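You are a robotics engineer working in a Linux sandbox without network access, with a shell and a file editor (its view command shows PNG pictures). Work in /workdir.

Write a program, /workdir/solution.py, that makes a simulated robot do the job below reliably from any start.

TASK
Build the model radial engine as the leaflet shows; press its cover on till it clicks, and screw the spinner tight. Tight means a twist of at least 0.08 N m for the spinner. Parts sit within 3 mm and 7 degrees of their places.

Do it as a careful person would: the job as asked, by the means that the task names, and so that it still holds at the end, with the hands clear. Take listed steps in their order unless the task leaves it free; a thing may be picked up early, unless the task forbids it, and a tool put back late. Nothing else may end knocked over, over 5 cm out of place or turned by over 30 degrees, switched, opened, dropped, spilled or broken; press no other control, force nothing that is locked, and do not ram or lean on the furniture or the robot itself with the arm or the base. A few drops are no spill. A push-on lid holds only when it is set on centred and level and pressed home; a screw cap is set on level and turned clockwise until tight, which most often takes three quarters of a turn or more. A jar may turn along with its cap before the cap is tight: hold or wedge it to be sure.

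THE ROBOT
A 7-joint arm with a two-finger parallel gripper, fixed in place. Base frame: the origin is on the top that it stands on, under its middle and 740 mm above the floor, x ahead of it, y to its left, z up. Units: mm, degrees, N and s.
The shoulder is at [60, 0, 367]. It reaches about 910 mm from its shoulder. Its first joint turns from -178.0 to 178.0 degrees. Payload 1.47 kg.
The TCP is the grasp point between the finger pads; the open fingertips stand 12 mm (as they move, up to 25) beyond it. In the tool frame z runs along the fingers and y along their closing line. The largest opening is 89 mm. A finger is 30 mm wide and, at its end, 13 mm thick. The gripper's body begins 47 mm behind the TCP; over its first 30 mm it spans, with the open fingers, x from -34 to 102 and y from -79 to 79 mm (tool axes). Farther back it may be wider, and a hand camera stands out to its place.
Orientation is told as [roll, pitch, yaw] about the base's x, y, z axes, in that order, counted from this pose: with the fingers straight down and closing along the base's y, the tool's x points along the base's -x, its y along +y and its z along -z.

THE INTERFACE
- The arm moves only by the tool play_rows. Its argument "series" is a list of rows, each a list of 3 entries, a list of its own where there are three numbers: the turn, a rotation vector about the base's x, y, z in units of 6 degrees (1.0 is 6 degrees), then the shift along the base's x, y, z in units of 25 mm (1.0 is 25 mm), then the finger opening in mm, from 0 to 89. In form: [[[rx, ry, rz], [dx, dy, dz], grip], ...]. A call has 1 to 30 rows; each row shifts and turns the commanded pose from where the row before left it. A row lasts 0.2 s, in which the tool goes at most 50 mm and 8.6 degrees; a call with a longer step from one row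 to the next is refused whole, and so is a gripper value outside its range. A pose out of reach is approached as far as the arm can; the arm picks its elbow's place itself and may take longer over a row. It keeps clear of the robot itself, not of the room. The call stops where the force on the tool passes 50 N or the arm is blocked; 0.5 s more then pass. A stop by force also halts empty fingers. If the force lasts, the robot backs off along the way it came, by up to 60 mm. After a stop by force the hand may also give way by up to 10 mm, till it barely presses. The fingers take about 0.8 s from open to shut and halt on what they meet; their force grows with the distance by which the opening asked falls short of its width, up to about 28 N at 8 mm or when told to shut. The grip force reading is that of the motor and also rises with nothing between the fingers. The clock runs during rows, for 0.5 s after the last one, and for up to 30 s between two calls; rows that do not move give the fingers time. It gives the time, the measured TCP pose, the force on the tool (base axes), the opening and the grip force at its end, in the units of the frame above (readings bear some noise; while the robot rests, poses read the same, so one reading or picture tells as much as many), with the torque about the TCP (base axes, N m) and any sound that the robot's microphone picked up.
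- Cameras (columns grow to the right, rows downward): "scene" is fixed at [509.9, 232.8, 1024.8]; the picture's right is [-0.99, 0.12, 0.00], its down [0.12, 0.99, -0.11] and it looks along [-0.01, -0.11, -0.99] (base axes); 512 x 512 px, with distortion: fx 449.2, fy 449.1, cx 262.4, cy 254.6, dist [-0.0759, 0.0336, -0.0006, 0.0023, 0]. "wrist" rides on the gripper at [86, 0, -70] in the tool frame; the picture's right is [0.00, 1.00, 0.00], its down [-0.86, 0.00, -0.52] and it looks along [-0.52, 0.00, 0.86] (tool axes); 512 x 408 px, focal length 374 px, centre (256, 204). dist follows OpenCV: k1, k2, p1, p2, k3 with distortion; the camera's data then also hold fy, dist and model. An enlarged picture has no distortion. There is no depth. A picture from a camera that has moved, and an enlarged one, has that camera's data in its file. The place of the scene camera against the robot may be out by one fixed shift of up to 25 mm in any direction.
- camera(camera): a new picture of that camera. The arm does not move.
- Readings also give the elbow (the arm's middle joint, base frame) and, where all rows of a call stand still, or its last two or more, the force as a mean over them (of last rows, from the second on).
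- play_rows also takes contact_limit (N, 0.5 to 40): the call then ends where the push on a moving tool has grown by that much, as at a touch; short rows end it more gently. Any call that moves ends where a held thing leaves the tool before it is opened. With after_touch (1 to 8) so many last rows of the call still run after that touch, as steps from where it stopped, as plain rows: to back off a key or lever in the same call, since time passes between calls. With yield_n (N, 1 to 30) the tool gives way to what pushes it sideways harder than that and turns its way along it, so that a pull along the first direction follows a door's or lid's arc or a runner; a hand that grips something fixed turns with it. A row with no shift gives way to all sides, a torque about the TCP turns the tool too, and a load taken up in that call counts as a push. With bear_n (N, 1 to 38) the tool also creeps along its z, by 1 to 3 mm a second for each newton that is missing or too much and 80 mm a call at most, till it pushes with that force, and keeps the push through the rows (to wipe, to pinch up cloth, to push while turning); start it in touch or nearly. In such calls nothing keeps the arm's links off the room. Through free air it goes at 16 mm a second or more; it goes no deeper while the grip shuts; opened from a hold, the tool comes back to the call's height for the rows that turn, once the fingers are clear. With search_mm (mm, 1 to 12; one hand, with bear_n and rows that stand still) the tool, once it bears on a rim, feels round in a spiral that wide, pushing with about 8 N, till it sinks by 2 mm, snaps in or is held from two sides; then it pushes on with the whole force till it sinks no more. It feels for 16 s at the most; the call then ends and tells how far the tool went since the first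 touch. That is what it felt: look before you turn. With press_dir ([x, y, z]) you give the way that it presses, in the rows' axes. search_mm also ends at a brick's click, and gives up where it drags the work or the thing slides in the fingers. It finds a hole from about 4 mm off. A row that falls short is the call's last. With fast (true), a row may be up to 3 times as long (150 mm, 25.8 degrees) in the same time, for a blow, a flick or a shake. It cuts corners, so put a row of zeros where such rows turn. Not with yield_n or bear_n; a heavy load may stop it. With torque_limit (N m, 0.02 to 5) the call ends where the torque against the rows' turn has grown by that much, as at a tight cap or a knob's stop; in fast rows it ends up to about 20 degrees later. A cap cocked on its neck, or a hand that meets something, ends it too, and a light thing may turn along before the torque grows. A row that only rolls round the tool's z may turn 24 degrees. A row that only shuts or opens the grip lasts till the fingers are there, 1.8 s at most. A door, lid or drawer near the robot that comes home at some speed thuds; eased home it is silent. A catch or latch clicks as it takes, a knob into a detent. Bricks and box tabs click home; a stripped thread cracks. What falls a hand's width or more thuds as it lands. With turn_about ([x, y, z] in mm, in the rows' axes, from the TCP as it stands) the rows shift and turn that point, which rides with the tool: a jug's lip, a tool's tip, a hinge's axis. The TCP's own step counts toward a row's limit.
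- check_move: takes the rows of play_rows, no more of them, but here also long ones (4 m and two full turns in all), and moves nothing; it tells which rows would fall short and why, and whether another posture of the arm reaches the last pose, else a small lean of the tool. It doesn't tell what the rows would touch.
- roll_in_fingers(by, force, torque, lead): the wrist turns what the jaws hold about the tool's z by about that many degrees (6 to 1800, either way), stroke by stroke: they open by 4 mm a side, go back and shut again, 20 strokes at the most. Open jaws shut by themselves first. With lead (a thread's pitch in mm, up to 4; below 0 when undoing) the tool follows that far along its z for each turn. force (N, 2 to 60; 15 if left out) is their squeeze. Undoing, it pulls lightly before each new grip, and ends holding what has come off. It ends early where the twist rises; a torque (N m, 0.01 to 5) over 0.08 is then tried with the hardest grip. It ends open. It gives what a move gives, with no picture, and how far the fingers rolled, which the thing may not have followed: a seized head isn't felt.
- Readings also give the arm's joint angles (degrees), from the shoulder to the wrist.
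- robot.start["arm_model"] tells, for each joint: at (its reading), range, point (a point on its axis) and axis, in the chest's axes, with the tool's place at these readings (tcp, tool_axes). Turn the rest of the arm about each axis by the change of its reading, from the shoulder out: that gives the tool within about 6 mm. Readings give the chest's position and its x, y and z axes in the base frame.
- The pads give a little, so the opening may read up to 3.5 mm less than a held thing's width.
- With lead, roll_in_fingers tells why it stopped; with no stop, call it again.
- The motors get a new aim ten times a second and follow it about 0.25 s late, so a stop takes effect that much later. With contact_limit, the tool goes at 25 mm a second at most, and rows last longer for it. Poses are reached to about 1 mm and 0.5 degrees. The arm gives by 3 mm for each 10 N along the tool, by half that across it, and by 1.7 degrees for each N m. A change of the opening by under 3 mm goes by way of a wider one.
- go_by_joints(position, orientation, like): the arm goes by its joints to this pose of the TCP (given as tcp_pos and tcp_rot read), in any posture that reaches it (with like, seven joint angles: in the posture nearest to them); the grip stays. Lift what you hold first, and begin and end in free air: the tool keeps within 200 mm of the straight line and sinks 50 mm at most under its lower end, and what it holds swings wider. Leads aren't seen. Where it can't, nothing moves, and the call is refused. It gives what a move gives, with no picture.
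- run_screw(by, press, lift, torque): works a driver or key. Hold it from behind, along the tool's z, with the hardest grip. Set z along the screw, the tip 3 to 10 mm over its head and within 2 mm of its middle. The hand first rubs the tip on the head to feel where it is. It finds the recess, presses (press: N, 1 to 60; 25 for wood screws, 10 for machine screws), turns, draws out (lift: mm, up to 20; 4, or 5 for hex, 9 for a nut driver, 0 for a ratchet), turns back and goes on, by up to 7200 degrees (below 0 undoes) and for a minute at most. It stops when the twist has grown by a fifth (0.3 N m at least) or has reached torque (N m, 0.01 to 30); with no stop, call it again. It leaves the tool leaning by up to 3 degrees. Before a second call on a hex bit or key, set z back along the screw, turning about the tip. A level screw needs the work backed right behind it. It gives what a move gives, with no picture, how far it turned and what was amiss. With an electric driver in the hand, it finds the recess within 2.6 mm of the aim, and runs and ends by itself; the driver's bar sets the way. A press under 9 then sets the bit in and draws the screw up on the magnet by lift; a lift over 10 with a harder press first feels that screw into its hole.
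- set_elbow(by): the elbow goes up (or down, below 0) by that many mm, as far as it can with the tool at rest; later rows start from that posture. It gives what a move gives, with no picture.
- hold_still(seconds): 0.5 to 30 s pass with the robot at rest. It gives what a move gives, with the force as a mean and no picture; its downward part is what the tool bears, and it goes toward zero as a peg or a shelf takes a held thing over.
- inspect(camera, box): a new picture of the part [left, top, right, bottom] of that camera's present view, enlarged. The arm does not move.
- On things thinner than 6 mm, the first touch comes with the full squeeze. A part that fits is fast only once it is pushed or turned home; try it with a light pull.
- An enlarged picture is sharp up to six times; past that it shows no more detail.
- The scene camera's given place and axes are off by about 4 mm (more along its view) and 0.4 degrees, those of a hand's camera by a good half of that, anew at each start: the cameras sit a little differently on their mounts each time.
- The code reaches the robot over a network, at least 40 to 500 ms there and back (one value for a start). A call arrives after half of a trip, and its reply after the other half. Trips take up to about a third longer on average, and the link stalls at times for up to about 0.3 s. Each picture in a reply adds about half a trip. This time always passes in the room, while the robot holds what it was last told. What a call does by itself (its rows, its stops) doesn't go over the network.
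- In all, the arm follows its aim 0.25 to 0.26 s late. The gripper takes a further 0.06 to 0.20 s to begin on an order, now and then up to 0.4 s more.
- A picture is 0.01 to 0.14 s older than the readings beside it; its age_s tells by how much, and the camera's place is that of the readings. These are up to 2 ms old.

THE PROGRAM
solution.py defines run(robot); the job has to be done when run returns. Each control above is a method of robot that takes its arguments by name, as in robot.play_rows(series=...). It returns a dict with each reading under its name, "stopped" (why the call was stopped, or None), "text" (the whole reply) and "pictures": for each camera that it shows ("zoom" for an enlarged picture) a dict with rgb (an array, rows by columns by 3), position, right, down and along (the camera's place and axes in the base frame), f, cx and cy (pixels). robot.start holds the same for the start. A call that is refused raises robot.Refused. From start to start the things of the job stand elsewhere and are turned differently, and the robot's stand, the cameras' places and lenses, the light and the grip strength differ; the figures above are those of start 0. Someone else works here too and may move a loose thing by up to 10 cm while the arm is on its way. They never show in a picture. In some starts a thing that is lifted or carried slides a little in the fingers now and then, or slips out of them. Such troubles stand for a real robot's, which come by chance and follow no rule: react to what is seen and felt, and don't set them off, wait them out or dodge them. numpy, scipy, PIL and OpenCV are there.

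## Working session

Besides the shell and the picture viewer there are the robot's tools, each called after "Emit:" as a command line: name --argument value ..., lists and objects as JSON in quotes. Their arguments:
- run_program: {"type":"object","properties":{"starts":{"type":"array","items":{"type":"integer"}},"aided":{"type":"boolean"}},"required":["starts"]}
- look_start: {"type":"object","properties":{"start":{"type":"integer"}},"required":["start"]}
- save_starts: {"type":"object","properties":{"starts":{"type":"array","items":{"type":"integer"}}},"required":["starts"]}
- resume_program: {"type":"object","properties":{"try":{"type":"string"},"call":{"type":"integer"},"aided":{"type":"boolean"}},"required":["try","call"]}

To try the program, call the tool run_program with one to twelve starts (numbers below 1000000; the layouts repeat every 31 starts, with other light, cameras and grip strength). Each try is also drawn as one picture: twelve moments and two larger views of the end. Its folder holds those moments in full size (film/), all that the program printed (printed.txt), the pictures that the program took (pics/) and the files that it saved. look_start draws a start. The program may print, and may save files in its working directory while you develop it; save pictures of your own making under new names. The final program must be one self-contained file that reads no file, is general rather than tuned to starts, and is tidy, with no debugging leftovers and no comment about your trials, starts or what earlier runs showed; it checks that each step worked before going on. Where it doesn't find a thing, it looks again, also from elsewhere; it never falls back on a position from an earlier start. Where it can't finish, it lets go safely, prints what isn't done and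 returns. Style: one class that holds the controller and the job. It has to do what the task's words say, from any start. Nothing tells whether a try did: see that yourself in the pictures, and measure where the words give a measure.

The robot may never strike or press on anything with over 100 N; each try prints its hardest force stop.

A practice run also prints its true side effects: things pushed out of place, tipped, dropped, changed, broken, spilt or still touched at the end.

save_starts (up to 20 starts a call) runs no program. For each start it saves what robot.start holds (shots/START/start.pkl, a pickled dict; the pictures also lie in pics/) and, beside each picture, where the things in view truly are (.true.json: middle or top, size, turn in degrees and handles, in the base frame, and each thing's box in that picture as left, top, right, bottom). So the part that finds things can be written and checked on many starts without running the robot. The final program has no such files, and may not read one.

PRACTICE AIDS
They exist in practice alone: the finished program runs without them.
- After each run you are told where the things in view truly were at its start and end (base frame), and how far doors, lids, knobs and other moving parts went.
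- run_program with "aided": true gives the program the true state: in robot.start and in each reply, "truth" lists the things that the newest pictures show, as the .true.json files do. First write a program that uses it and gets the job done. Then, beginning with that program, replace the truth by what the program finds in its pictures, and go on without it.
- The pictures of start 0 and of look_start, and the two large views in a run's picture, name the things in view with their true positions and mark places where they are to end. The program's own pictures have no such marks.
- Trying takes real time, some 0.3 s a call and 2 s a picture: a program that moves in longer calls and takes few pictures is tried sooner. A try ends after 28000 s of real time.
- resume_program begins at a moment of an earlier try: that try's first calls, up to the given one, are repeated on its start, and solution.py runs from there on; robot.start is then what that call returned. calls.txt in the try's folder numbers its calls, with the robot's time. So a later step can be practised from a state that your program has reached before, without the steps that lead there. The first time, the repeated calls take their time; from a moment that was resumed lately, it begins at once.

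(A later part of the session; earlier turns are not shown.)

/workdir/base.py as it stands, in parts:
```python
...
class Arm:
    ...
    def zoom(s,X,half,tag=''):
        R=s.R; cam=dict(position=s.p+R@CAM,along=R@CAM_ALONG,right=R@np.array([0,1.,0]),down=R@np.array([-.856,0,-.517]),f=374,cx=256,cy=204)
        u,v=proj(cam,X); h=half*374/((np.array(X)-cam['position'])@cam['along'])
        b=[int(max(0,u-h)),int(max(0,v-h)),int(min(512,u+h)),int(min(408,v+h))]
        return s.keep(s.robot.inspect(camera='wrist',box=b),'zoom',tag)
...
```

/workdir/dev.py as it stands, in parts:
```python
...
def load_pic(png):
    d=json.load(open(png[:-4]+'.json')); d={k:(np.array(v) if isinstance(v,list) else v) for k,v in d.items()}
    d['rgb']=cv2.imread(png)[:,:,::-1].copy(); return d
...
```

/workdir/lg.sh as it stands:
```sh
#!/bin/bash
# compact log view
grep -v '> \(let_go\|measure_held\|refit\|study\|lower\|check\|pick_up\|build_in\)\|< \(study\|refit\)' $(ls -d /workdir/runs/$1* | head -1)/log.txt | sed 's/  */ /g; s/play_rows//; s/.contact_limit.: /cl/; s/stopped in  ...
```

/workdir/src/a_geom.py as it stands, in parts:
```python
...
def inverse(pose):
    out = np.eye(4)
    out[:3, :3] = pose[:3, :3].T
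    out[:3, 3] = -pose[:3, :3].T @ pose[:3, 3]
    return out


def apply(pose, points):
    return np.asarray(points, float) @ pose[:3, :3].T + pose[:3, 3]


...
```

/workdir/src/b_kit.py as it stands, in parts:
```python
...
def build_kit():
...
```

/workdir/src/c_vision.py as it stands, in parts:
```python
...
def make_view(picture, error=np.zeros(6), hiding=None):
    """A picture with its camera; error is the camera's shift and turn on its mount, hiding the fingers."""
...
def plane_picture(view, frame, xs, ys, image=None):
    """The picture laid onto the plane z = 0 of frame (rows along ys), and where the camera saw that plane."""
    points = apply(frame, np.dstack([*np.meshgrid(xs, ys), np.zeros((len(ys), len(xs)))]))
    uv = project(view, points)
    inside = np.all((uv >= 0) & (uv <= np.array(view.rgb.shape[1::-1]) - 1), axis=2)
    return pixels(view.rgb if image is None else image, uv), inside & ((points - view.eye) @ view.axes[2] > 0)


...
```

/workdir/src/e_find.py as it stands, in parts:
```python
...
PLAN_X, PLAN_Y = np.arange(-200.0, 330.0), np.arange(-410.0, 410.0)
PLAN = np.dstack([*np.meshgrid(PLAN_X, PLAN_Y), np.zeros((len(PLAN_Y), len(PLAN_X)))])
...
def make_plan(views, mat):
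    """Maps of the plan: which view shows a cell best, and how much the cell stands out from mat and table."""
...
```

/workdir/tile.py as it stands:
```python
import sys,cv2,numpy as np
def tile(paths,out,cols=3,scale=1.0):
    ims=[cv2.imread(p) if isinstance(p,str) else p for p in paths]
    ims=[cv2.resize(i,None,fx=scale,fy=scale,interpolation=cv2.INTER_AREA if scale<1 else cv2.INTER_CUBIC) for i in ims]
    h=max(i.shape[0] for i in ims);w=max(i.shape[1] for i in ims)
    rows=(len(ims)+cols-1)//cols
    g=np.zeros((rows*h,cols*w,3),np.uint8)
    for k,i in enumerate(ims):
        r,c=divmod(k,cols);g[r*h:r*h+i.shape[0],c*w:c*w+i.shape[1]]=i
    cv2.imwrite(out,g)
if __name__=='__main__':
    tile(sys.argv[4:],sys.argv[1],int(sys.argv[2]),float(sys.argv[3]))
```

View /workdir/runs/027_start62/film.png

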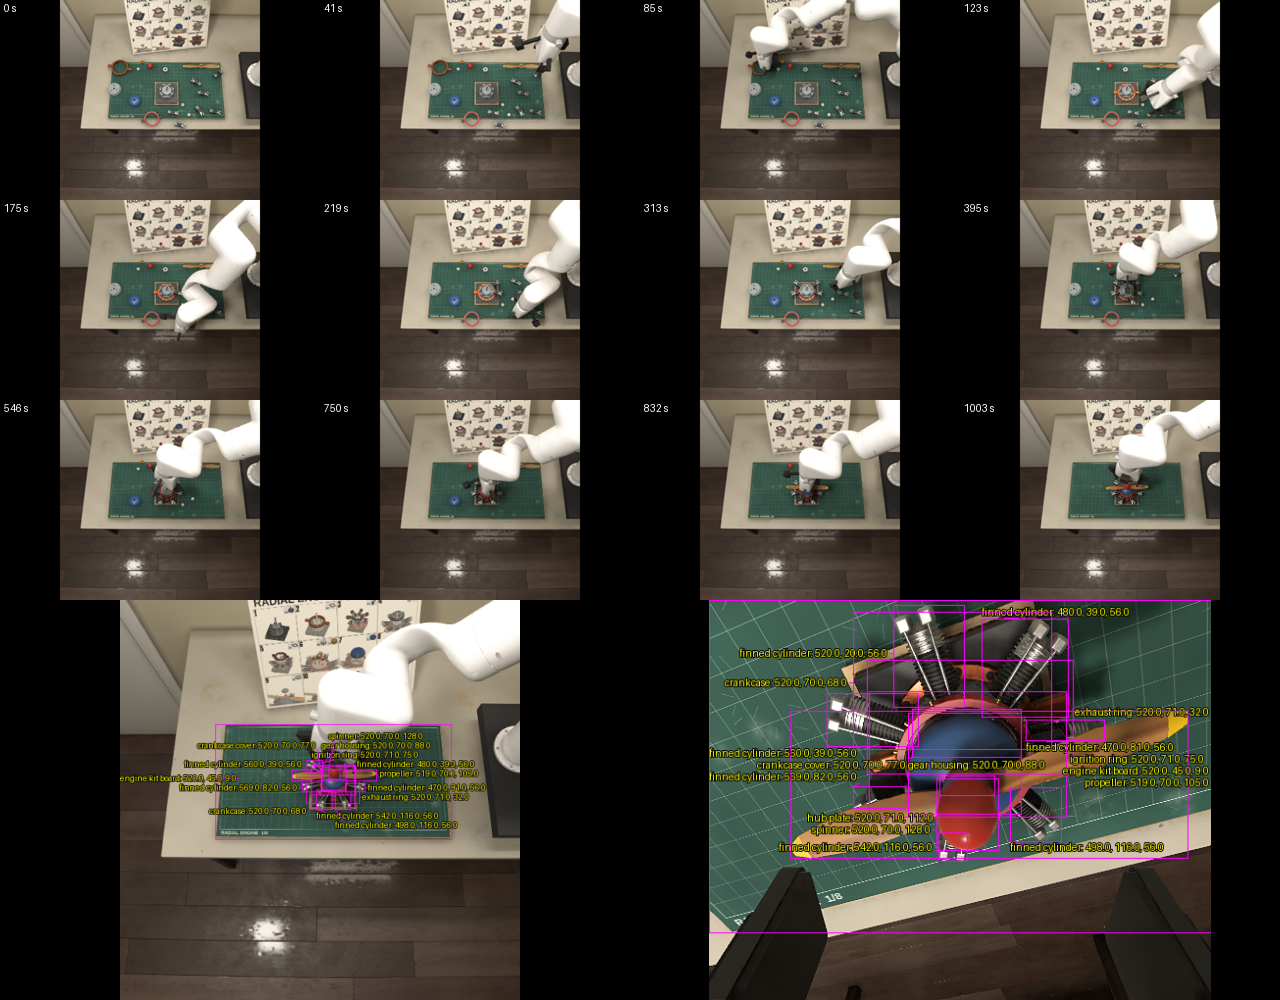

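```bash
cd /workdir; ls runs/027_start63 runs/027_start75 2>&1 | head; ls runs/027_start62 | grep -v '^ov\|^state\|^study'; grep -h 'SEAT' runs/027_start62/log.txt | sed 's/  */ /g' | cut -c1-120; ./lg.sh 027_start62 260 | tail -32
```

```text
ls: cannot access 'runs/027_start63': No such file or directory
ls: cannot access 'runs/027_start75': No such file or directory
calls.txt
film
film.png
log.txt
pics
printed.txt
solution.py
[ 56 112.0] SEAT [-0.15 -0.76 0.08] yaw 0.3 tilt 0.4 [0.56, 0.57, 0.59, 0.24]
[ 83 152.9] SEAT [-0. 0.09 1.4 ] yaw 0.6 tilt 0.5 [0.23, 0.24, 0.18, 0.17]
[ 112 198.6] SEAT [ 0.02 -0.11 -0.56] yaw 0.3 tilt 2.3 [0.29, 0.25, 0.17, 0.16]
[ 142 247.2] SEAT [0.01 0.18 1.03] yaw 0.0 tilt 1.1 [0.4, 0.4, 0.31, 0.26]
[ 174 300.5] SEAT [-0.06 0.05 0.8 ] yaw 0.0 tilt 1.5 [0.4, 0.4, 0.23, 0.24]
[ 201 349.3] SEAT [ 0.04 0.23 -0.24] yaw -0.1 tilt 2.0 [0.38, 0.33, 0.24, 0.19]
[ 230 402.8] SEAT [ 0.04 0.15 -0.59] yaw 0.7 tilt 2.2 [0.28, 0.25, 0.21, 0.16]
[ 258 449.5] SEAT [-0.04 0.05 0.9 ] yaw 0.2 tilt 0.9 [0.38, 0.39, 0.29, 0.26]
[ 291 500.3] SEAT [ 0.07 -0.01 0.24] yaw 0.5 tilt 0.6 [0.45, 0.45, 0.45, 0.16]
[ 320 543.7] SEAT [ 0.02 -0.31 0.19] yaw 1.9 tilt 0.1 [0.36, 0.36, 0.27, 0.27]
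[ 349 587.7] SEAT [ 0.02 -0.13 0.5 ] yaw 0.0 tilt 0.6 [0.39, 0.37, 0.08, 0.09]
[ 395 667.5] SEAT [ 0.03 -0.13 0.59] yaw 0.1 tilt 0.7 [0.4, 0.4, 0.06, 0.1]
[ 427 714.6] SEAT [-0.01 0.17 0.27] yaw -0.1 tilt 0.5 [0.26, 0.12, 0.08, 0.07]
[ 453 756.1] SEAT [0.01 0.11 0.48] yaw 0.0 tilt 0.4 [0.26, 0.26, 0.09, 0.09]
[ 479 794.2] SEAT [0.18 0.4 0.24] yaw -0.4 tilt 0.1 [0.63, 0.63, 0.63, 0.09]
[ 508 837.9] SEAT [0.01 0.32 1.8 ] yaw 2.2 tilt 0.9 [0.59, 0.59, 0.59, 0.59]
[ 537 879.1] SEAT [-0.12 -0.14 0.01] yaw 0.2 tilt 0.9 [0.53, 0.53, 0.52, 0.15]
[ 572 1002.3] SEAT [ 0.07 -0.03 0.63] yaw -0.6 tilt 0.9 [0.59, 0.6, 0.6, 0.12]
[524 862.7] hfit [-0.72 0.26 -0.05] [0.65 -1.66 0.02] 0.51
[525 862.7] fit refit_engine 1 d [0.33 -0.01 -0.] [0. 0. -0.19] m 0.40
[527 867.6]  14 {cl6} | STOP8 p [520.9, 70.7, 151.4] F [-0.3, -0.8, -0.8] w 25.8 
[528 869.0]  3 {} | p [520.1, 71.2, 148.7] F [-0.9, -2.5, -0.5] w 25.8 mean force: [-0.53, -2.05, 0.46]
[529 871.4]  8 {cl6} | p [520.5, 70.3, 137.6] F [-2.9, -0.2, 4.3] w 25.8 
[530 872.7]  3 {} | p [520.5, 70.3, 136.0] F [-0.6, -0.4, 2.7] w 25.8 mean force: [-1.12, -0.2, 2.75]
[530 872.7] < lower_onto -0.6527448530536333
[536 879.1] fit refit_engine 1 d [0.2 0.23 0.] [0. -0. -0.09] m 0.36
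[537 879.1] SEAT [-0.12 -0.14 0.01] yaw 0.2 tilt 0.9 [0.53, 0.53, 0.52, 0.15]
[537 879.1] > fetch spinner
[543 886.7] locate spinner [609.24 -83.12 9.36] yaw 2.6 tilt 0.3 m 0.48 off [-0.1 0.01 -0.84] sunk 0.72 green 0.0
[543 886.7] plan spinner final cost 0.0 (0.0) w25.9 o11 [555. -9. 36. -0. -0. 176.] [466. 9. 141. 0. 0. 186.] tcp in part [0. 0. 27.01] cam [-1. 0. 0.] t0.0
[546 890.9] fit pick_up 1 d [0.06 -0.12 -0.01] [0.02 0.09 -0.12] m 0.63
[546 890.9] fit pick_up 3 d [-0.01 -0.03 -0.11] [0.25 0.02 -0.79] m 0.53
[550 900.6] picked w 25.1 [18 40 -29 107 29 40 -15]
[553 903.8] hfit [0.19 0.59 -0.] [-0.01 -0. 0.01] 0.52
[553 903.8] hfit [0.33 0.61 -0.25] [0.49 -2.13 -0.03] 0.58
[554 903.8] fit refit_engine 1 d [0.01 -0.09 -0.] [0. 0. 0.11] m 0.38
[556 908.0]  12 {cl6} | STOP5 p [521.2, 69.8, 151.8] F [-0.5, 0.5, 0.1] w 25.1 
[557 909.4]  3 {} | p [519.9, 70.7, 149.5] F [0.6, -0.4, -0.1] w 25.1 mean force: [0.04, -0.03, 0.16]
[558 911.4]  8 {cl6} | STOP6 p [520.0, 70.3, 144.0] F [0.0, -0.8, -0.1] w 25.1 
[559 912.8]  3 {} | p [520.2, 70.4, 144.0] F [-2.4, -2.5, 4.2] w 25.1 mean force: [-2.73, -2.16, 4.94]
[560 914.2]  3 {} | p [520.2, 70.4, 144.1] F [-0.7, -1.3, 4.2] w 25.1 mean force: [-0.94, -0.36, 4.37]
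[561 915.5]  3 {} | p [520.2, 70.4, 144.1] F [-0.4, 0.1, 3.2] w 25.1 mean force: [-0.5, -0.59, 4.14]
[562 916.9]  3 {} | p [520.2, 70.4, 144.1] F [-0.8, 0.6, 2.9] w 25.1 mean force: [-0.69, -0.17, 4.12]
[563 918.3]  3 {} | p [520.2, 70.4, 144.1] F [0.4, -0.5, 3.8] w 25.1 mean force: [-0.63, -0.55, 4.0]
[563 918.3] < lower_onto 3.753396346491172
[563 918.3] > screw_spinner
[564 959.4] roll_in_fingers 0 {'by': 720, 'force': 15, 'torque': 0.12, 'lead': 1.1} | p [519.3, 70.1, 141.8] F [-0.4, 0.1, 0.3] w 38.4 mean force: [0.01, 0.03, -0.29] fingers rolled: 720.0 strokes: 5
[565 994.5] roll_in_fingers 0 {'by': 720, 'force': 15, 'torque': 0.12, 'lead': 1.1} | the twist at the wrist rose to the torqu p [519.8, 70.3, 140.7] F [0.6, -0.3, -0.9] w 39.1 mean force: [-0.11, 0.14, 0.1] fingers rolled: 332.0 strokes: 4 stopped: the twist 
[571 1002.3] fit refit_engine 1 d [-0.49 0.06 -0.] [0. 0. 0.03] m 0.27
[572 1002.3] SEAT [0.07 -0.03 0.63] yaw -0.6 tilt 0.9 [0.59, 0.6, 0.6, 0.12]
```

```bash
cd /workdir && for s in 64 71 73 66; do echo == $s; ./lg.sh 027_start$s 200 | sed -n '/> fetch hub/,/picked\|> fetch spin/p' | grep -v 'survey\|recover\|; ' | head -22; done
```

```text
== 64
[601 896.7] > fetch hub plate
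[607 902.7] locate hub plate [476.91 -65.68 16.82] yaw -1.5 tilt 2.2 m 0.65 off [-0.02 -0.14 0.03] sunk -6.34 green 0.1
[607 902.7] plan hub plate final cost 0.3 (0.3) w25.8 o11 [422. -9. 44. 2. -1. 173.] [416. 10. 137. 0. -0. 185.] tcp in part [0. 0. 26.92] cam [-1. 0. 0.] t0.0
[610 905.7] fit pick_up 1 d [-0.17 0.13 -0.03] [-0.04 -0.08 -0.07] m 0.58
[610 905.7] fit pick_up 3 d [0.01 0.02 0.17] [-0.05 -0.16 6.03] m 0.62
[615 915.2] !! pick_up RuntimeError('the fingers missed the hub plate')
[634 937.7] locate hub plate [478.32 -63.04 16.73] yaw 16.0 tilt 1.3 m 0.62 off [0.18 0.14 -0.16] sunk -6.45 green 0.0
[634 937.7] plan hub plate final cost 0.3 (0.3) w25.8 o11 [423. -9. 44. 1. 1. 175.] [416. 10. 137. 0. -0. 185.] tcp in part [0. 0. 26.92] cam [-1. 0. 0.] t0.1
[634 937.7] plan hub plate final cost 0.3 (0.3) w25.8 o11 [423. -9. 44. 1. 1. 190.] [416. 10. 137. 0. -0. 185.] tcp in part [0. 0. 26.92] cam [-1. 0. 0.] t0.1
[637 940.9] fit pick_up 1 d [0.1 -0.07 -0.04] [0.01 -0.12 -0.05] m 0.58
[637 940.9] fit pick_up 3 d [0.05 -0.01 0.] [0.34 -0.35 -4.14] m 0.59
[642 950.8] !! pick_up RuntimeError('the fingers missed the hub plate')
[661 972.4] locate hub plate [478.66 -59.54 16.76] yaw -14.0 tilt 1.8 m 0.62 off [0.02 -0.04 0.1] sunk -6.36 green 0.0
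[661 972.4] plan hub plate final cost 0.3 (0.3) w25.8 o11 [423. -8. 44. 2. -0. 174.] [416. 10. 137. 0. -0. 185.] tcp in part [0. 0. 26.92] cam [-1. 0. 0.] t0.0
[661 972.4] plan hub plate final cost 0.3 (0.3) w25.8 o11 [423. -8. 44. 2. -0. 189.] [416. 10. 137. 0. -0. 185.] tcp in part [0. 0. 26.92] cam [-1. 0. 0.] t0.0
[661 972.4] plan hub plate final cost 0.3 (0.3) w25.8 o11 [423. -8. 44. 2. -0. 204.] [416. 10. 137. 0. -0. 185.] tcp in part [0. 0. 26.92] cam [-1. 0. 0.] t0.0
[664 975.5] fit pick_up 1 d [0.09 0.1 -0.03] [0.04 -0.08 -0.04] m 0.64
[664 975.5] fit pick_up 3 d [-0. 0.04 -0.1] [0.11 0.34 -3.56] m 0.61
[669 985.5] !! pick_up RuntimeError('the fingers missed the hub plate')
[688 1007.1] locate hub plate [478.25 -58.12 16.88] yaw -11.6 tilt 1.8 m 0.61 off [-0.18 -0.42 0.03] sunk -6.47 green 0.0
[688 1007.1] plan hub plate final cost 0.3 (0.3) w25.8 o11 [422. -8. 44. 2. -1. 191.] [416. 10. 137. 0. -0. 185.] tcp in part [0. 0. 26.92] cam [-1. 0. 0.] t0.0
[688 1007.1] plan hub plate final cost 0.4 (0.4) w25.8 o11 [422. -8. 44. 2. -1. 221.] [416. 10. 137. 0. -0. 185.] tcp in part [0. 0. 26.92] cam [-1. 0. 0.] t0.0
== 71
[526 801.2] > fetch hub plate
[532 807.7] locate hub plate [475.84 35.15 16.97] yaw 10.8 tilt 2.5 m 0.64 off [-0.01 0.79 0.23] sunk -6.42 green 0.09
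[532 807.7] plan hub plate final cost 0.3 (0.3) w25.8 o11 [417. 5. 44. 2. -2. 186.] [444. 23. 137. -0. -0. 187.] tcp in part [0. 0. 26.92] cam [-1. 0. 0.] t0.1
[535 810.7] fit pick_up 1 d [-0.05 -0.14 -0.02] [-0.02 0.01 -0.01] m 0.66
[535 810.7] fit pick_up 3 d [0.02 -0.06 0.06] [-0.69 -0.55 10.06] m 0.63
[540 825.0] !! pick_up RuntimeError('the fingers missed the hub plate')
[559 847.6] locate hub plate [476.05 35.01 17.55] yaw -7.8 tilt 2.0 m 0.66 off [-0.07 0.58 0.84] sunk -7.11 green 0.0
[559 847.6] plan hub plate final cost 0.0 (0.0) w25.8 o11 [417. 5. 44. 2. -1. 182.] [444. 23. 136. -0. -0. 187.] tcp in part [0. 0. 26.32] cam [-1. 0. 0.] t0.0
[559 847.6] plan hub plate final cost 0.1 (0.0) w25.8 o11 [417. 5. 44. 2. -1. 167.] [444. 23. 136. -0. -0. 187.] tcp in part [0. 0. 26.32] cam [-1. 0. 0.] t0.0
[562 850.1] fit pick_up 1 d [-0.22 -0.2 -0.04] [0.05 -0.17 -0.06] m 0.55
[562 850.1] fit pick_up 3 d [-0.06 -0.05 -0.1] [-0.41 0.13 22.89] m 0.60
[567 860.7] !! pick_up RuntimeError('the fingers missed the hub plate')
[586 884.1] locate hub plate [475.18 37.5 16.46] yaw 6.7 tilt 1.5 m 0.58 off [-0.37 0.75 -0.31] sunk -6.13 green 0.0
[586 884.1] plan hub plate final cost 0.3 (0.3) w25.8 o11 [416. 5. 43. -1. -1. 182.] [444. 23. 137. -0. -0. 187.] tcp in part [0. 0. 26.92] cam [-1. 0. 0.] t0.0
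[586 884.1] plan hub plate final cost 0.3 (0.3) w25.8 o11 [416. 5. 43. -1. -1. 167.] [444. 23. 137. -0. -0. 187.] tcp in part [0. 0. 26.92] cam [-1. 0. 0.] t0.0
[586 884.1] plan hub plate final cost 0.4 (0.3) w25.8 o11 [416. 5. 43. -1. -1. 152.] [444. 23. 137. -0. -0. 187.] tcp in part [0. 0. 26.92] cam [-1. 0. 0.] t0.0
[589 887.5] fit pick_up 1 d [-0.19 -0.16 -0.02] [0.1 -0.09 0.05] m 0.60
[589 887.5] fit pick_up 3 d [-0.22 0. -0.42] [0.45 2.1 6.88] m 0.56
[593 896.5] picked w 25.3 [-32 20 34 140 -30 24 51]
== 73
[572 914.6] > fetch hub plate
[578 922.0] locate hub plate [220.5 -452.86 16.57] yaw -10.1 tilt 1.0 m 0.61 off [0.59 0.26 -0.18] sunk -6.35 green 0.1
[578 922.0] plan hub plate final cost 0.3 (0.3) w25.8 o11 [481. -71. 43. 1. 1. 180.] [433. -54. 137. -0. 0. 175.] tcp in part [0. 0. 26.92] cam [-1. 0. 0.] t0.0
[581 925.5] fit pick_up 1 d [-0.21 0.27 0.01] [0.01 0.02 -0.] m 0.61
[581 925.5] fit pick_up 3 d [-0.05 -0.03 0.41] [0.04 -0.07 -2.18] m 0.56
[586 936.1] !! pick_up RuntimeError('the fingers missed the hub plate')
[605 960.4] locate hub plate [215.54 -455. 17.28] yaw -0.3 tilt 1.3 m 0.58 off [0.01 -0.11 0.47] sunk -7.0 green 0.0
[605 960.4] plan hub plate final cost 0.0 (0.0) w25.8 o11 [481. -71. 44. 1. 1. 176.] [433. -54. 136. -0. 0. 175.] tcp in part [0. 0. 26.32] cam [-1. 0. 0.] t0.0
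[605 960.4] plan hub plate final cost 0.1 (0.0) w25.8 o11 [481. -71. 44. 1. 1. 191.] [433. -54. 136. -0. 0. 175.] tcp in part [0. 0. 26.32] cam [-1. 0. 0.] t0.0
[608 963.8] fit pick_up 1 d [0.37 0.17 -0.02] [-0.07 0.01 -0.02] m 0.55
[608 963.8] fit pick_up 3 d [0.17 -0.02 -0.] [-0.49 0.91 -23.71] m 0.51
[612 973.4] picked w 25.6 [-100 29 28 124 -23 33 5]
== 66
[616 933.6] > fetch hub plate
[622 939.6] locate hub plate [476.62 134.72 17.22] yaw 5.5 tilt 1.9 m 0.58 off [0.45 -0.01 0.42] sunk -6.78 green 0.08
[622 939.6] plan hub plate final cost 0.1 (0.0) w25.8 o11 [438. 18. 44. 2. -0. 168.] [492. 33. 136. -0. 0. 176.] tcp in part [0. 0. 26.32] cam [-1. 0. 0.] t0.0
[625 942.6] fit pick_up 1 d [0.1 0.04 -0.04] [0.03 -0.08 -0.01] m 0.55
[625 942.6] fit pick_up 3 d [-0.05 -0.03 -0.23] [-0.57 0.53 6.59] m 0.57
[629 951.4] picked w 25.3 [55 24 -35 134 34 29 -14]
```

```bash
cd /workdir && ls runs/027_start64/ov060[7-9]* runs/027_start64/ov061* runs/027_start64/ov0688*; python3 tile.py /tmp/a.png 3 0.8 runs/027_start64/ov0607* runs/027_start64/ov0610_*pick* runs/027_start64/ov0688* | head -3; sed -n '608,616p' runs/027_start64/calls.txt | cut -c1-200
```

```text
runs/027_start64/ov0607_5_study.jpg
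runs/027_start64/ov0607_6_study.jpg
runs/027_start64/ov0610_7_pick_up.jpg
runs/027_start64/ov0610_8_pick_up.jpg
runs/027_start64/ov0688_7_study.jpg
runs/027_start64/ov0688_8_study.jpg
608 904.1 s check_move
609 905.7 s play_rows
610 905.8 s inspect
611 908.3 s play_rows
612 910.6 s play_rows
613 912.0 s play_rows
614 913.5 s play_rows
615 915.2 s play_rows
616 916.9 s play_rows
```

View /tmp/a.png

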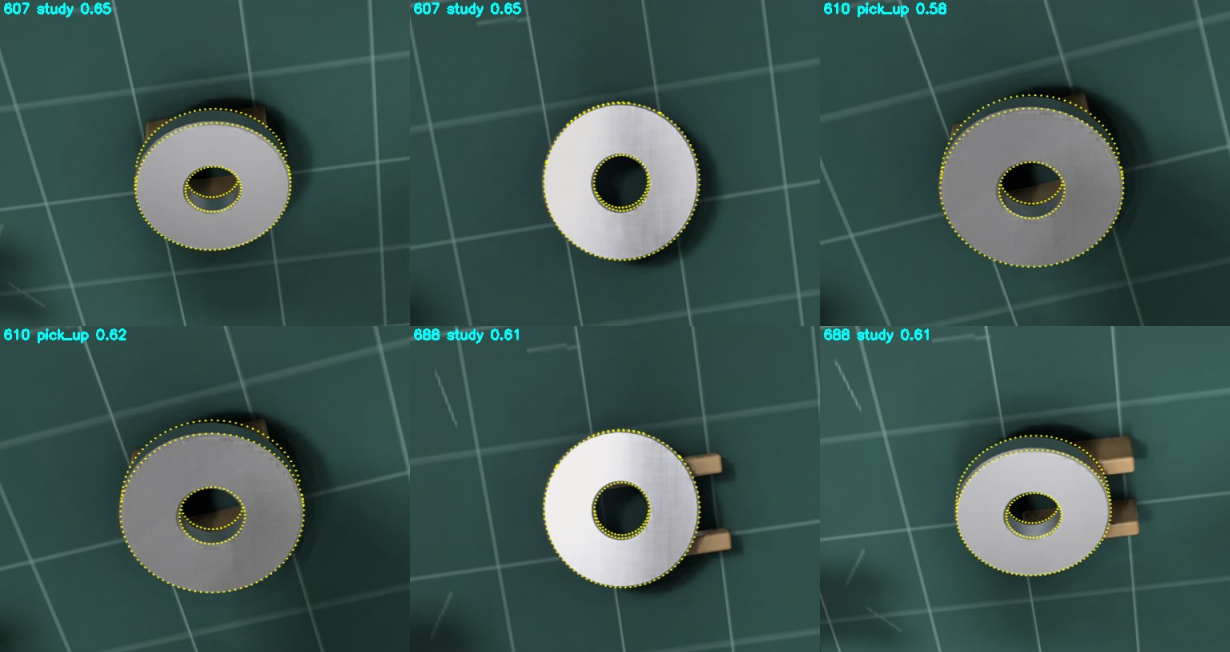

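```bash
cd /workdir && ./lg.sh 027_start74 190 | awk '/> fetch small/{n++} n>=3' | grep -v '> survey\|recover\|; \|set_posture' | cut -c1-170 | head -60
```

```text
[437 721.4] > fetch small gear
[443 728.2] locate small gear [828.43 179.73 7.44] yaw -114.5 tilt 91.2 m 0.50 off [0.9 2.92 2.2] sunk -0.49 green 0.0
[443 728.2] plan small gear STAGE cost 22.1 (6.7) w13.5 o4 [788. 13. 34. 5. -31. 344.] [367. 30. 45. 0. 27. 180.] tcp in part [-27.45 0. -0.45] cam [0.5 0. -0.87] t0.2
[447 738.5] go_by_joints 0 | p [567.9, 112.5, 340.6] F [-0.2, -0.1, 0.0] w 16.7 
[450 742.2] fit pick_up 1 d [-0.04 0.08 -0.] [-0. -0. 0.03] m 0.14
[450 742.2] !! pick_up RuntimeError('the small gear is not where it was')
[495 826.8] locate small gear [834.81 172.3 7.1] yaw 101.9 tilt 89.0 m 0.42 off [1.85 -0.07 2.01] sunk -0.34 green 0.0
[495 826.8] plan small gear STAGE cost 18.4 (3.4) w10.0 o11 [785. 13. 30. -8. -44. 169.] [372. 30. 40. 0. 0. 180.] tcp in part [-23.15 -9. 5.] cam [0. -1. -0.] t0.8
[498 831.4] fit pick_up 1 d [-0.1 -0.23 0.] [0.01 0. 0.03] m 0.36
[498 831.4] fit pick_up 3 d [-0.07 -0.01 -0.03] [0.3 3.38 -0.01] m 0.36
[503 841.5] !! pick_up RuntimeError('the fingers missed the small gear')
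[568 953.0] !! fetch RuntimeError('the small gear is not built in')
[568 953.0] Traceback (most recent call last):
 File "solution.py", line 1575, in run
 try: main(j)
 ~~~~^^^
 File "solution.py", line 1485, in main
 for name in ORDER[len(j.built):18]: j.fetch(name)
 ~~~~~~~^^^^^^
 File "solution.py", line 1553, in g
 try: r=f(self,*a,**k)
 ~^^^^^^^^^^^^^
 File "solution.py", line 1469, in fetch
 raise RuntimeError(f"the {name} is not built in")
RuntimeError: the small gear is not built in
```

```bash
cd /workdir && ./lg.sh 027_start66 220 | sed -n '/> fetch propeller/,/picked/p' | grep -v '> survey\|recover\|; ' | head -24; echo; ./lg.sh 027_start73 220 | grep -B7 -A12 'held thing left' | cut -c1-330 | head -32
```

```text
[563 856.6] > fetch propeller
[569 863.9] locate propeller [280.82 112.87 10.3] yaw 179.9 tilt 0.1 m 0.71 off [0.41 0.22 -0.13] sunk -0.26 green 0.0
[569 863.9] plan propeller final cost 0.9 (0.6) w23.9 o11 [252. 27. 40. 3. 10. 165.] [495. 33. 128. 4. 9. 158.] tcp in part [-4.17 -0.89 29.69] cam [-0.96 -0.2 -0.17] t0.1
[572 867.7] fit pick_up 1 d [0.13 -0.11 -0.] [-0.02 -0.05 -0.05] m 0.73
[572 867.7] fit pick_up 3 d [0.04 -0.04 0.01] [-0.06 -0.03 -0.01] m 0.70
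[577 877.6] !! pick_up RuntimeError('the fingers missed the propeller')
[596 905.3] locate propeller [353.16 162.43 10.] yaw 176.3 tilt 0.1 m 0.71 off [0.45 -0.06 -0.08] sunk 0.04 green 0.0
[596 905.3] plan propeller final cost 0.2 (0.1) w23.9 o11 [335. 29. 37. -0. 0. 159.] [491. 33. 126. -0. 0. 158.] tcp in part [0. 0. 27.06] cam [-0.98 -0.21 0.] t0.1
[599 909.5] fit pick_up 1 d [-0.19 0.12 0.04] [0.01 0.12 -0.] m 0.73
[599 909.5] fit pick_up 3 d [-0.05 0.04 0.05] [-0.01 0.04 -0.] m 0.70
[603 918.5] picked w 23.6 [70 10 -36 156 20 17 6]

[449 727.4] fit refit_engine 1 d [-0.35 0.04 0.] [-0. 0. 0.04] m 0.41
[450 727.4] SEAT [0.01 -0.06 0.98] yaw -0.0 tilt 0.4 [0.45, 0.44, 0.08, 0.11]
[450 727.4] > fetch large gear
[456 734.2] locate large gear [414.97 -403.83 10.26] yaw -2.0 tilt 0.6 m 0.40 off [-0.93 0.38 0.3] sunk -0.17 green 0.01
[456 734.2] plan large gear final cost 2.0 (0.3) w18.3 o11 [538. -49. 39. -1. 0. 182.] [433. -54. 115. -0. 0. 174.] tcp in part [0. 0. 28.59] cam [-1. 0. 0.] t2.4
[459 740.3] fit pick_up 1 d [-0.35 0.04 0.] [0. -0.05 0.] m 0.46
[459 740.3] fit pick_up 3 d [-0.24 0.04 -0.06] [0.27 0.11 1.27] m 0.35
[463 750.5]  9 {} | stopped in row 9: the held thing left th p [415.2, -403.7, 98.0] F [0.4, -0.3, 0.6] w 7.5 
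[463 750.5] !! pick_up RuntimeError('the arm was stopped (stopped in row 9: the held thing left the tool; the commanded pose is now the measured one)')
[463 750.5] > recover
[464 752.2] > survey
[476 762.8] prope 358,-246 t0 m73; housi 530,-384 t2 m67; spinn 134,-276 t1 m78; hub p 220,-453 t6 m70; large 413,-403 t2 m50
[482 781.1] locate large gear [413.53 -402.8 10.38] yaw -1.2 tilt 0.4 m 0.49 off [0.44 0.11 0.26] sunk -0.31 green 0.0
[482 781.1] plan large gear final cost 2.0 (0.3) w18.3 o11 [536. -49. 39. -0. -0. 182.] [433. -54. 115. -0. 0. 174.] tcp in part [0. 0. 28.59] cam [-1. 0. 0.] t1.7
[482 781.1] plan large gear final cost 2.0 (0.3) w18.3 o11 [536. -49. 39. -0. -0. 167.] [433. -54. 115. -0. 0. 174.] tcp in part [0. 0. 28.59] cam [-1. 0. 0.] t1.7
[485 786.6] fit pick_up 1 d [-0.25 -0.14 -0.01] [0.02 -0.03 -0.01] m 0.46
[485 786.6] fit pick_up 3 d [-0.08 -0.02 -0.04] [-0.09 0.12 -3.91] m 0.42
[489 796.2] picked w 18.6 [-71 36 23 112 -23 36 29]
[492 799.0] hfit [0.34 0.5 0.] [0.01 -0. -0.01] 0.48
[492 799.0] hfit [0.3 0.56 -0.04] [0.23 0.1 -0.01] 0.48
[493 799.0] fit refit_engine 1 d [-0.26 -0.2 0.] [0. 0. 0.04] m 0.41
```

```bash
cd /workdir && python3 tile.py /tmp/a.png 3 0.7 runs/027_start74/ov0443* runs/027_start74/ov0450* runs/027_start74/ov0495* runs/027_start74/ov0498_*pick* | head -3; grep '; ' runs/027_start74/log.txt | tail -8 | cut -c1-220
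```

```text
[ 463  757.6]      prope 280,-115 t9 m63; housi 747,155 t2 m40; hub p 526,-65 t4 m76; spinn 339,-6 t1 m76; large 507,-120 t39 m48
[ 476  783.2]      prope 280,-115 t8 m64; housi 748,155 t4 m42; spinn 339,-6 t1 m79; hub p 525,-65 t6 m66; large 507,-120 t39 m48
[ 489  807.9]      prope 280,-115 t9 m63; housi 748,154 t4 m41; hub p 526,-64 t0 m78; spinn 339,-6 t2 m73; large 507,-120 t38 m50; small 833,177 t5 m24
[ 516  854.6]      prope 280,-114 t9 m63; housi 747,154 t3 m39; hub p 526,-65 t4 m77; spinn 339,-6 t1 m74; large 508,-120 t39 m47
[ 529  878.9]      prope 280,-114 t9 m63; housi 747,155 t2 m39; hub p 526,-65 t3 m75; spinn 339,-5 t1 m78; large 507,-120 t39 m50
[ 542  904.0]      prope 280,-115 t8 m65; housi 748,154 t3 m41; spinn 339,-6 t1 m76; hub p 525,-65 t4 m64; large 507,-120 t39 m49
[ 555  928.6]      prope 280,-114 t9 m61; housi 748,154 t3 m37; hub p 526,-64 t0 m79; spinn 339,-6 t2 m72; large 507,-120 t39 m48
[ 568  953.0]      prope 280,-114 t9 m63; housi 748,154 t3 m37; hub p 526,-65 t3 m76; spinn 339,-6 t1 m73; large 507,-120 t39 m47
```

View /tmp/a.png

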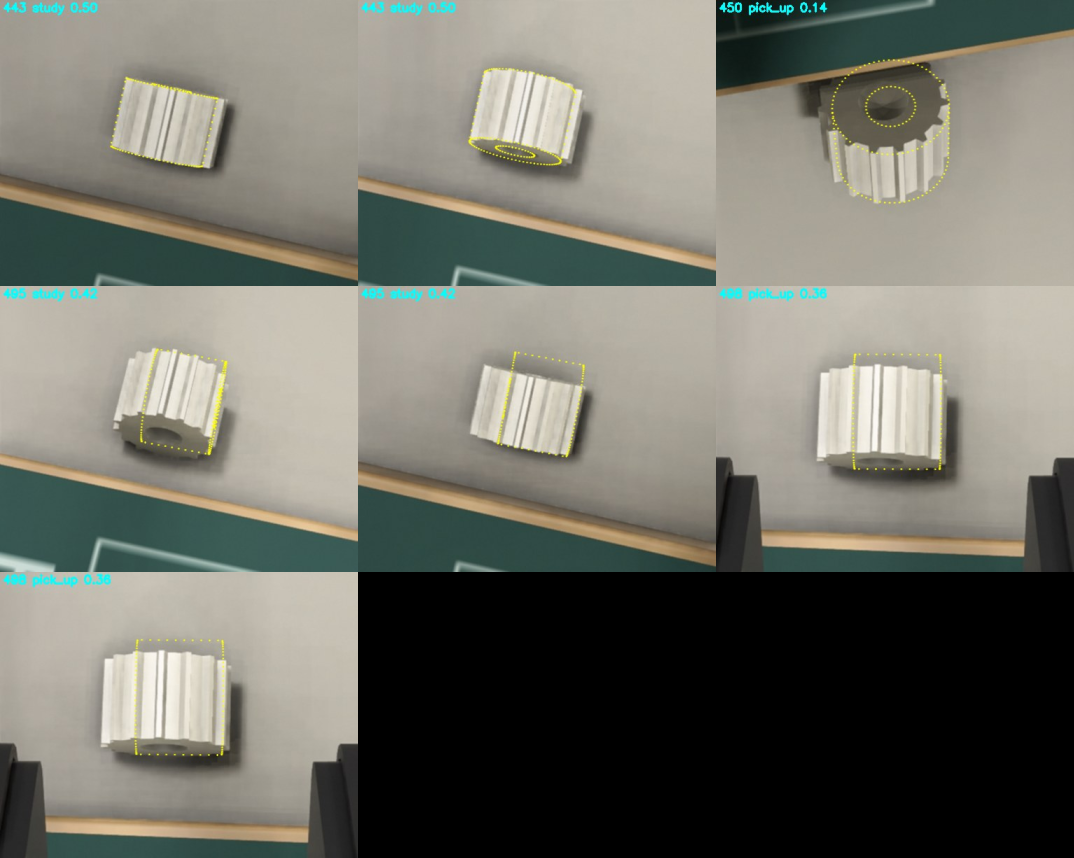

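```bash
cd /workdir && python3 - <<'E'
import json,glob
d=json.load(open(glob.glob('shots/12/pics/*scene*.true.json')[0] if glob.glob('shots/12/pics/*scene*.true.json') else glob.glob('shots/12/*.true.json')[0]))
seen=set()
for t in (d if isinstance(d,list) else d['things']):
    if t['name'] not in seen: seen.add(t['name']); print(t['name'],t.get('size'))
E
ls runs/027_start74/pics | wc -l; ls runs/027_start74/pics | tail -12 | tr '\n' ' '; ls runs/027_start74/state*|tail -2
cat > t8.py <<'E'
from dev import *
import sys
KIT=build_kit()
def run_surveys(r):
    """all surveys of a debug run: list of view lists"""
    st=pickle.load(open(sorted(glob.glob(r+'/state*.pkl'))[-1],'rb')); P=sorted(glob.glob(r+'/pics/*zoom.png')); out=[]; cur=[]
    for p in P:
        d=json.load(open(p[:-4]+'.json'))
        if abs(d['f']/374-512/351)<0.06 and d['position'][2]>300 and d['position'][2]<600: cur.append(p)
        else: cur=[]
        if len(cur)==6: out.append(cur); cur=[]
    return st,out
if __name__=='__main__':
    st,S=run_surveys('runs/027_start74'); print(len(S)); E=st['s']['mat']; ims=[]
    for s in S[:6]:
        V=[make_view(load_pic(p),st['s']['camera_error']) for p in s]; pl=make_plan(V,E)
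        c=np.rint(apply(inverse(E),[834,178,10])-PLAN[0,0]).astype(int); sl=np.s_[c[1]-30:c[1]+30,c[0]-30:c[0]+30]
        flat=plane_picture(V[pl.source[c[1],c[0]]],E,PLAN_X,PLAN_Y)[0]
        col=np.vstack([flat[sl][:,:,::-1]]+[np.dstack([(m[sl]*255).astype(np.uint8)]*3) for m in (pl.cues['solid'],pl.cues['busy'],pl.odd)])
        ims.append(cv2.resize(col,None,fx=2.5,fy=2.5))
    cv2.imwrite('/tmp/a.png',np.hstack(ims))
E
python3 t8.py
```

```text
exhaust ring [136.0, 92.0, 12.0]
finned cylinder [55.0, 22.0, 22.0]
ignition ring [108.0, 76.0, 12.0]
large gear [19.0, 19.0, 10.0]
small gear [14.0, 14.0, 10.0]
gear housing [59.0, 58.0, 23.0]
hub plate [26.0, 26.0, 4.0]
crankcase cover [71.0, 69.0, 22.0]
336
610_zoom.json 610_zoom.png 611_zoom.json 611_zoom.png 614_zoom.json 614_zoom.png 615_zoom.json 615_zoom.png 618_zoom.json 618_zoom.png 619_zoom.json 619_zoom.png runs/027_start74/state0423.pkl
runs/027_start74/state0437.pkl
9
```

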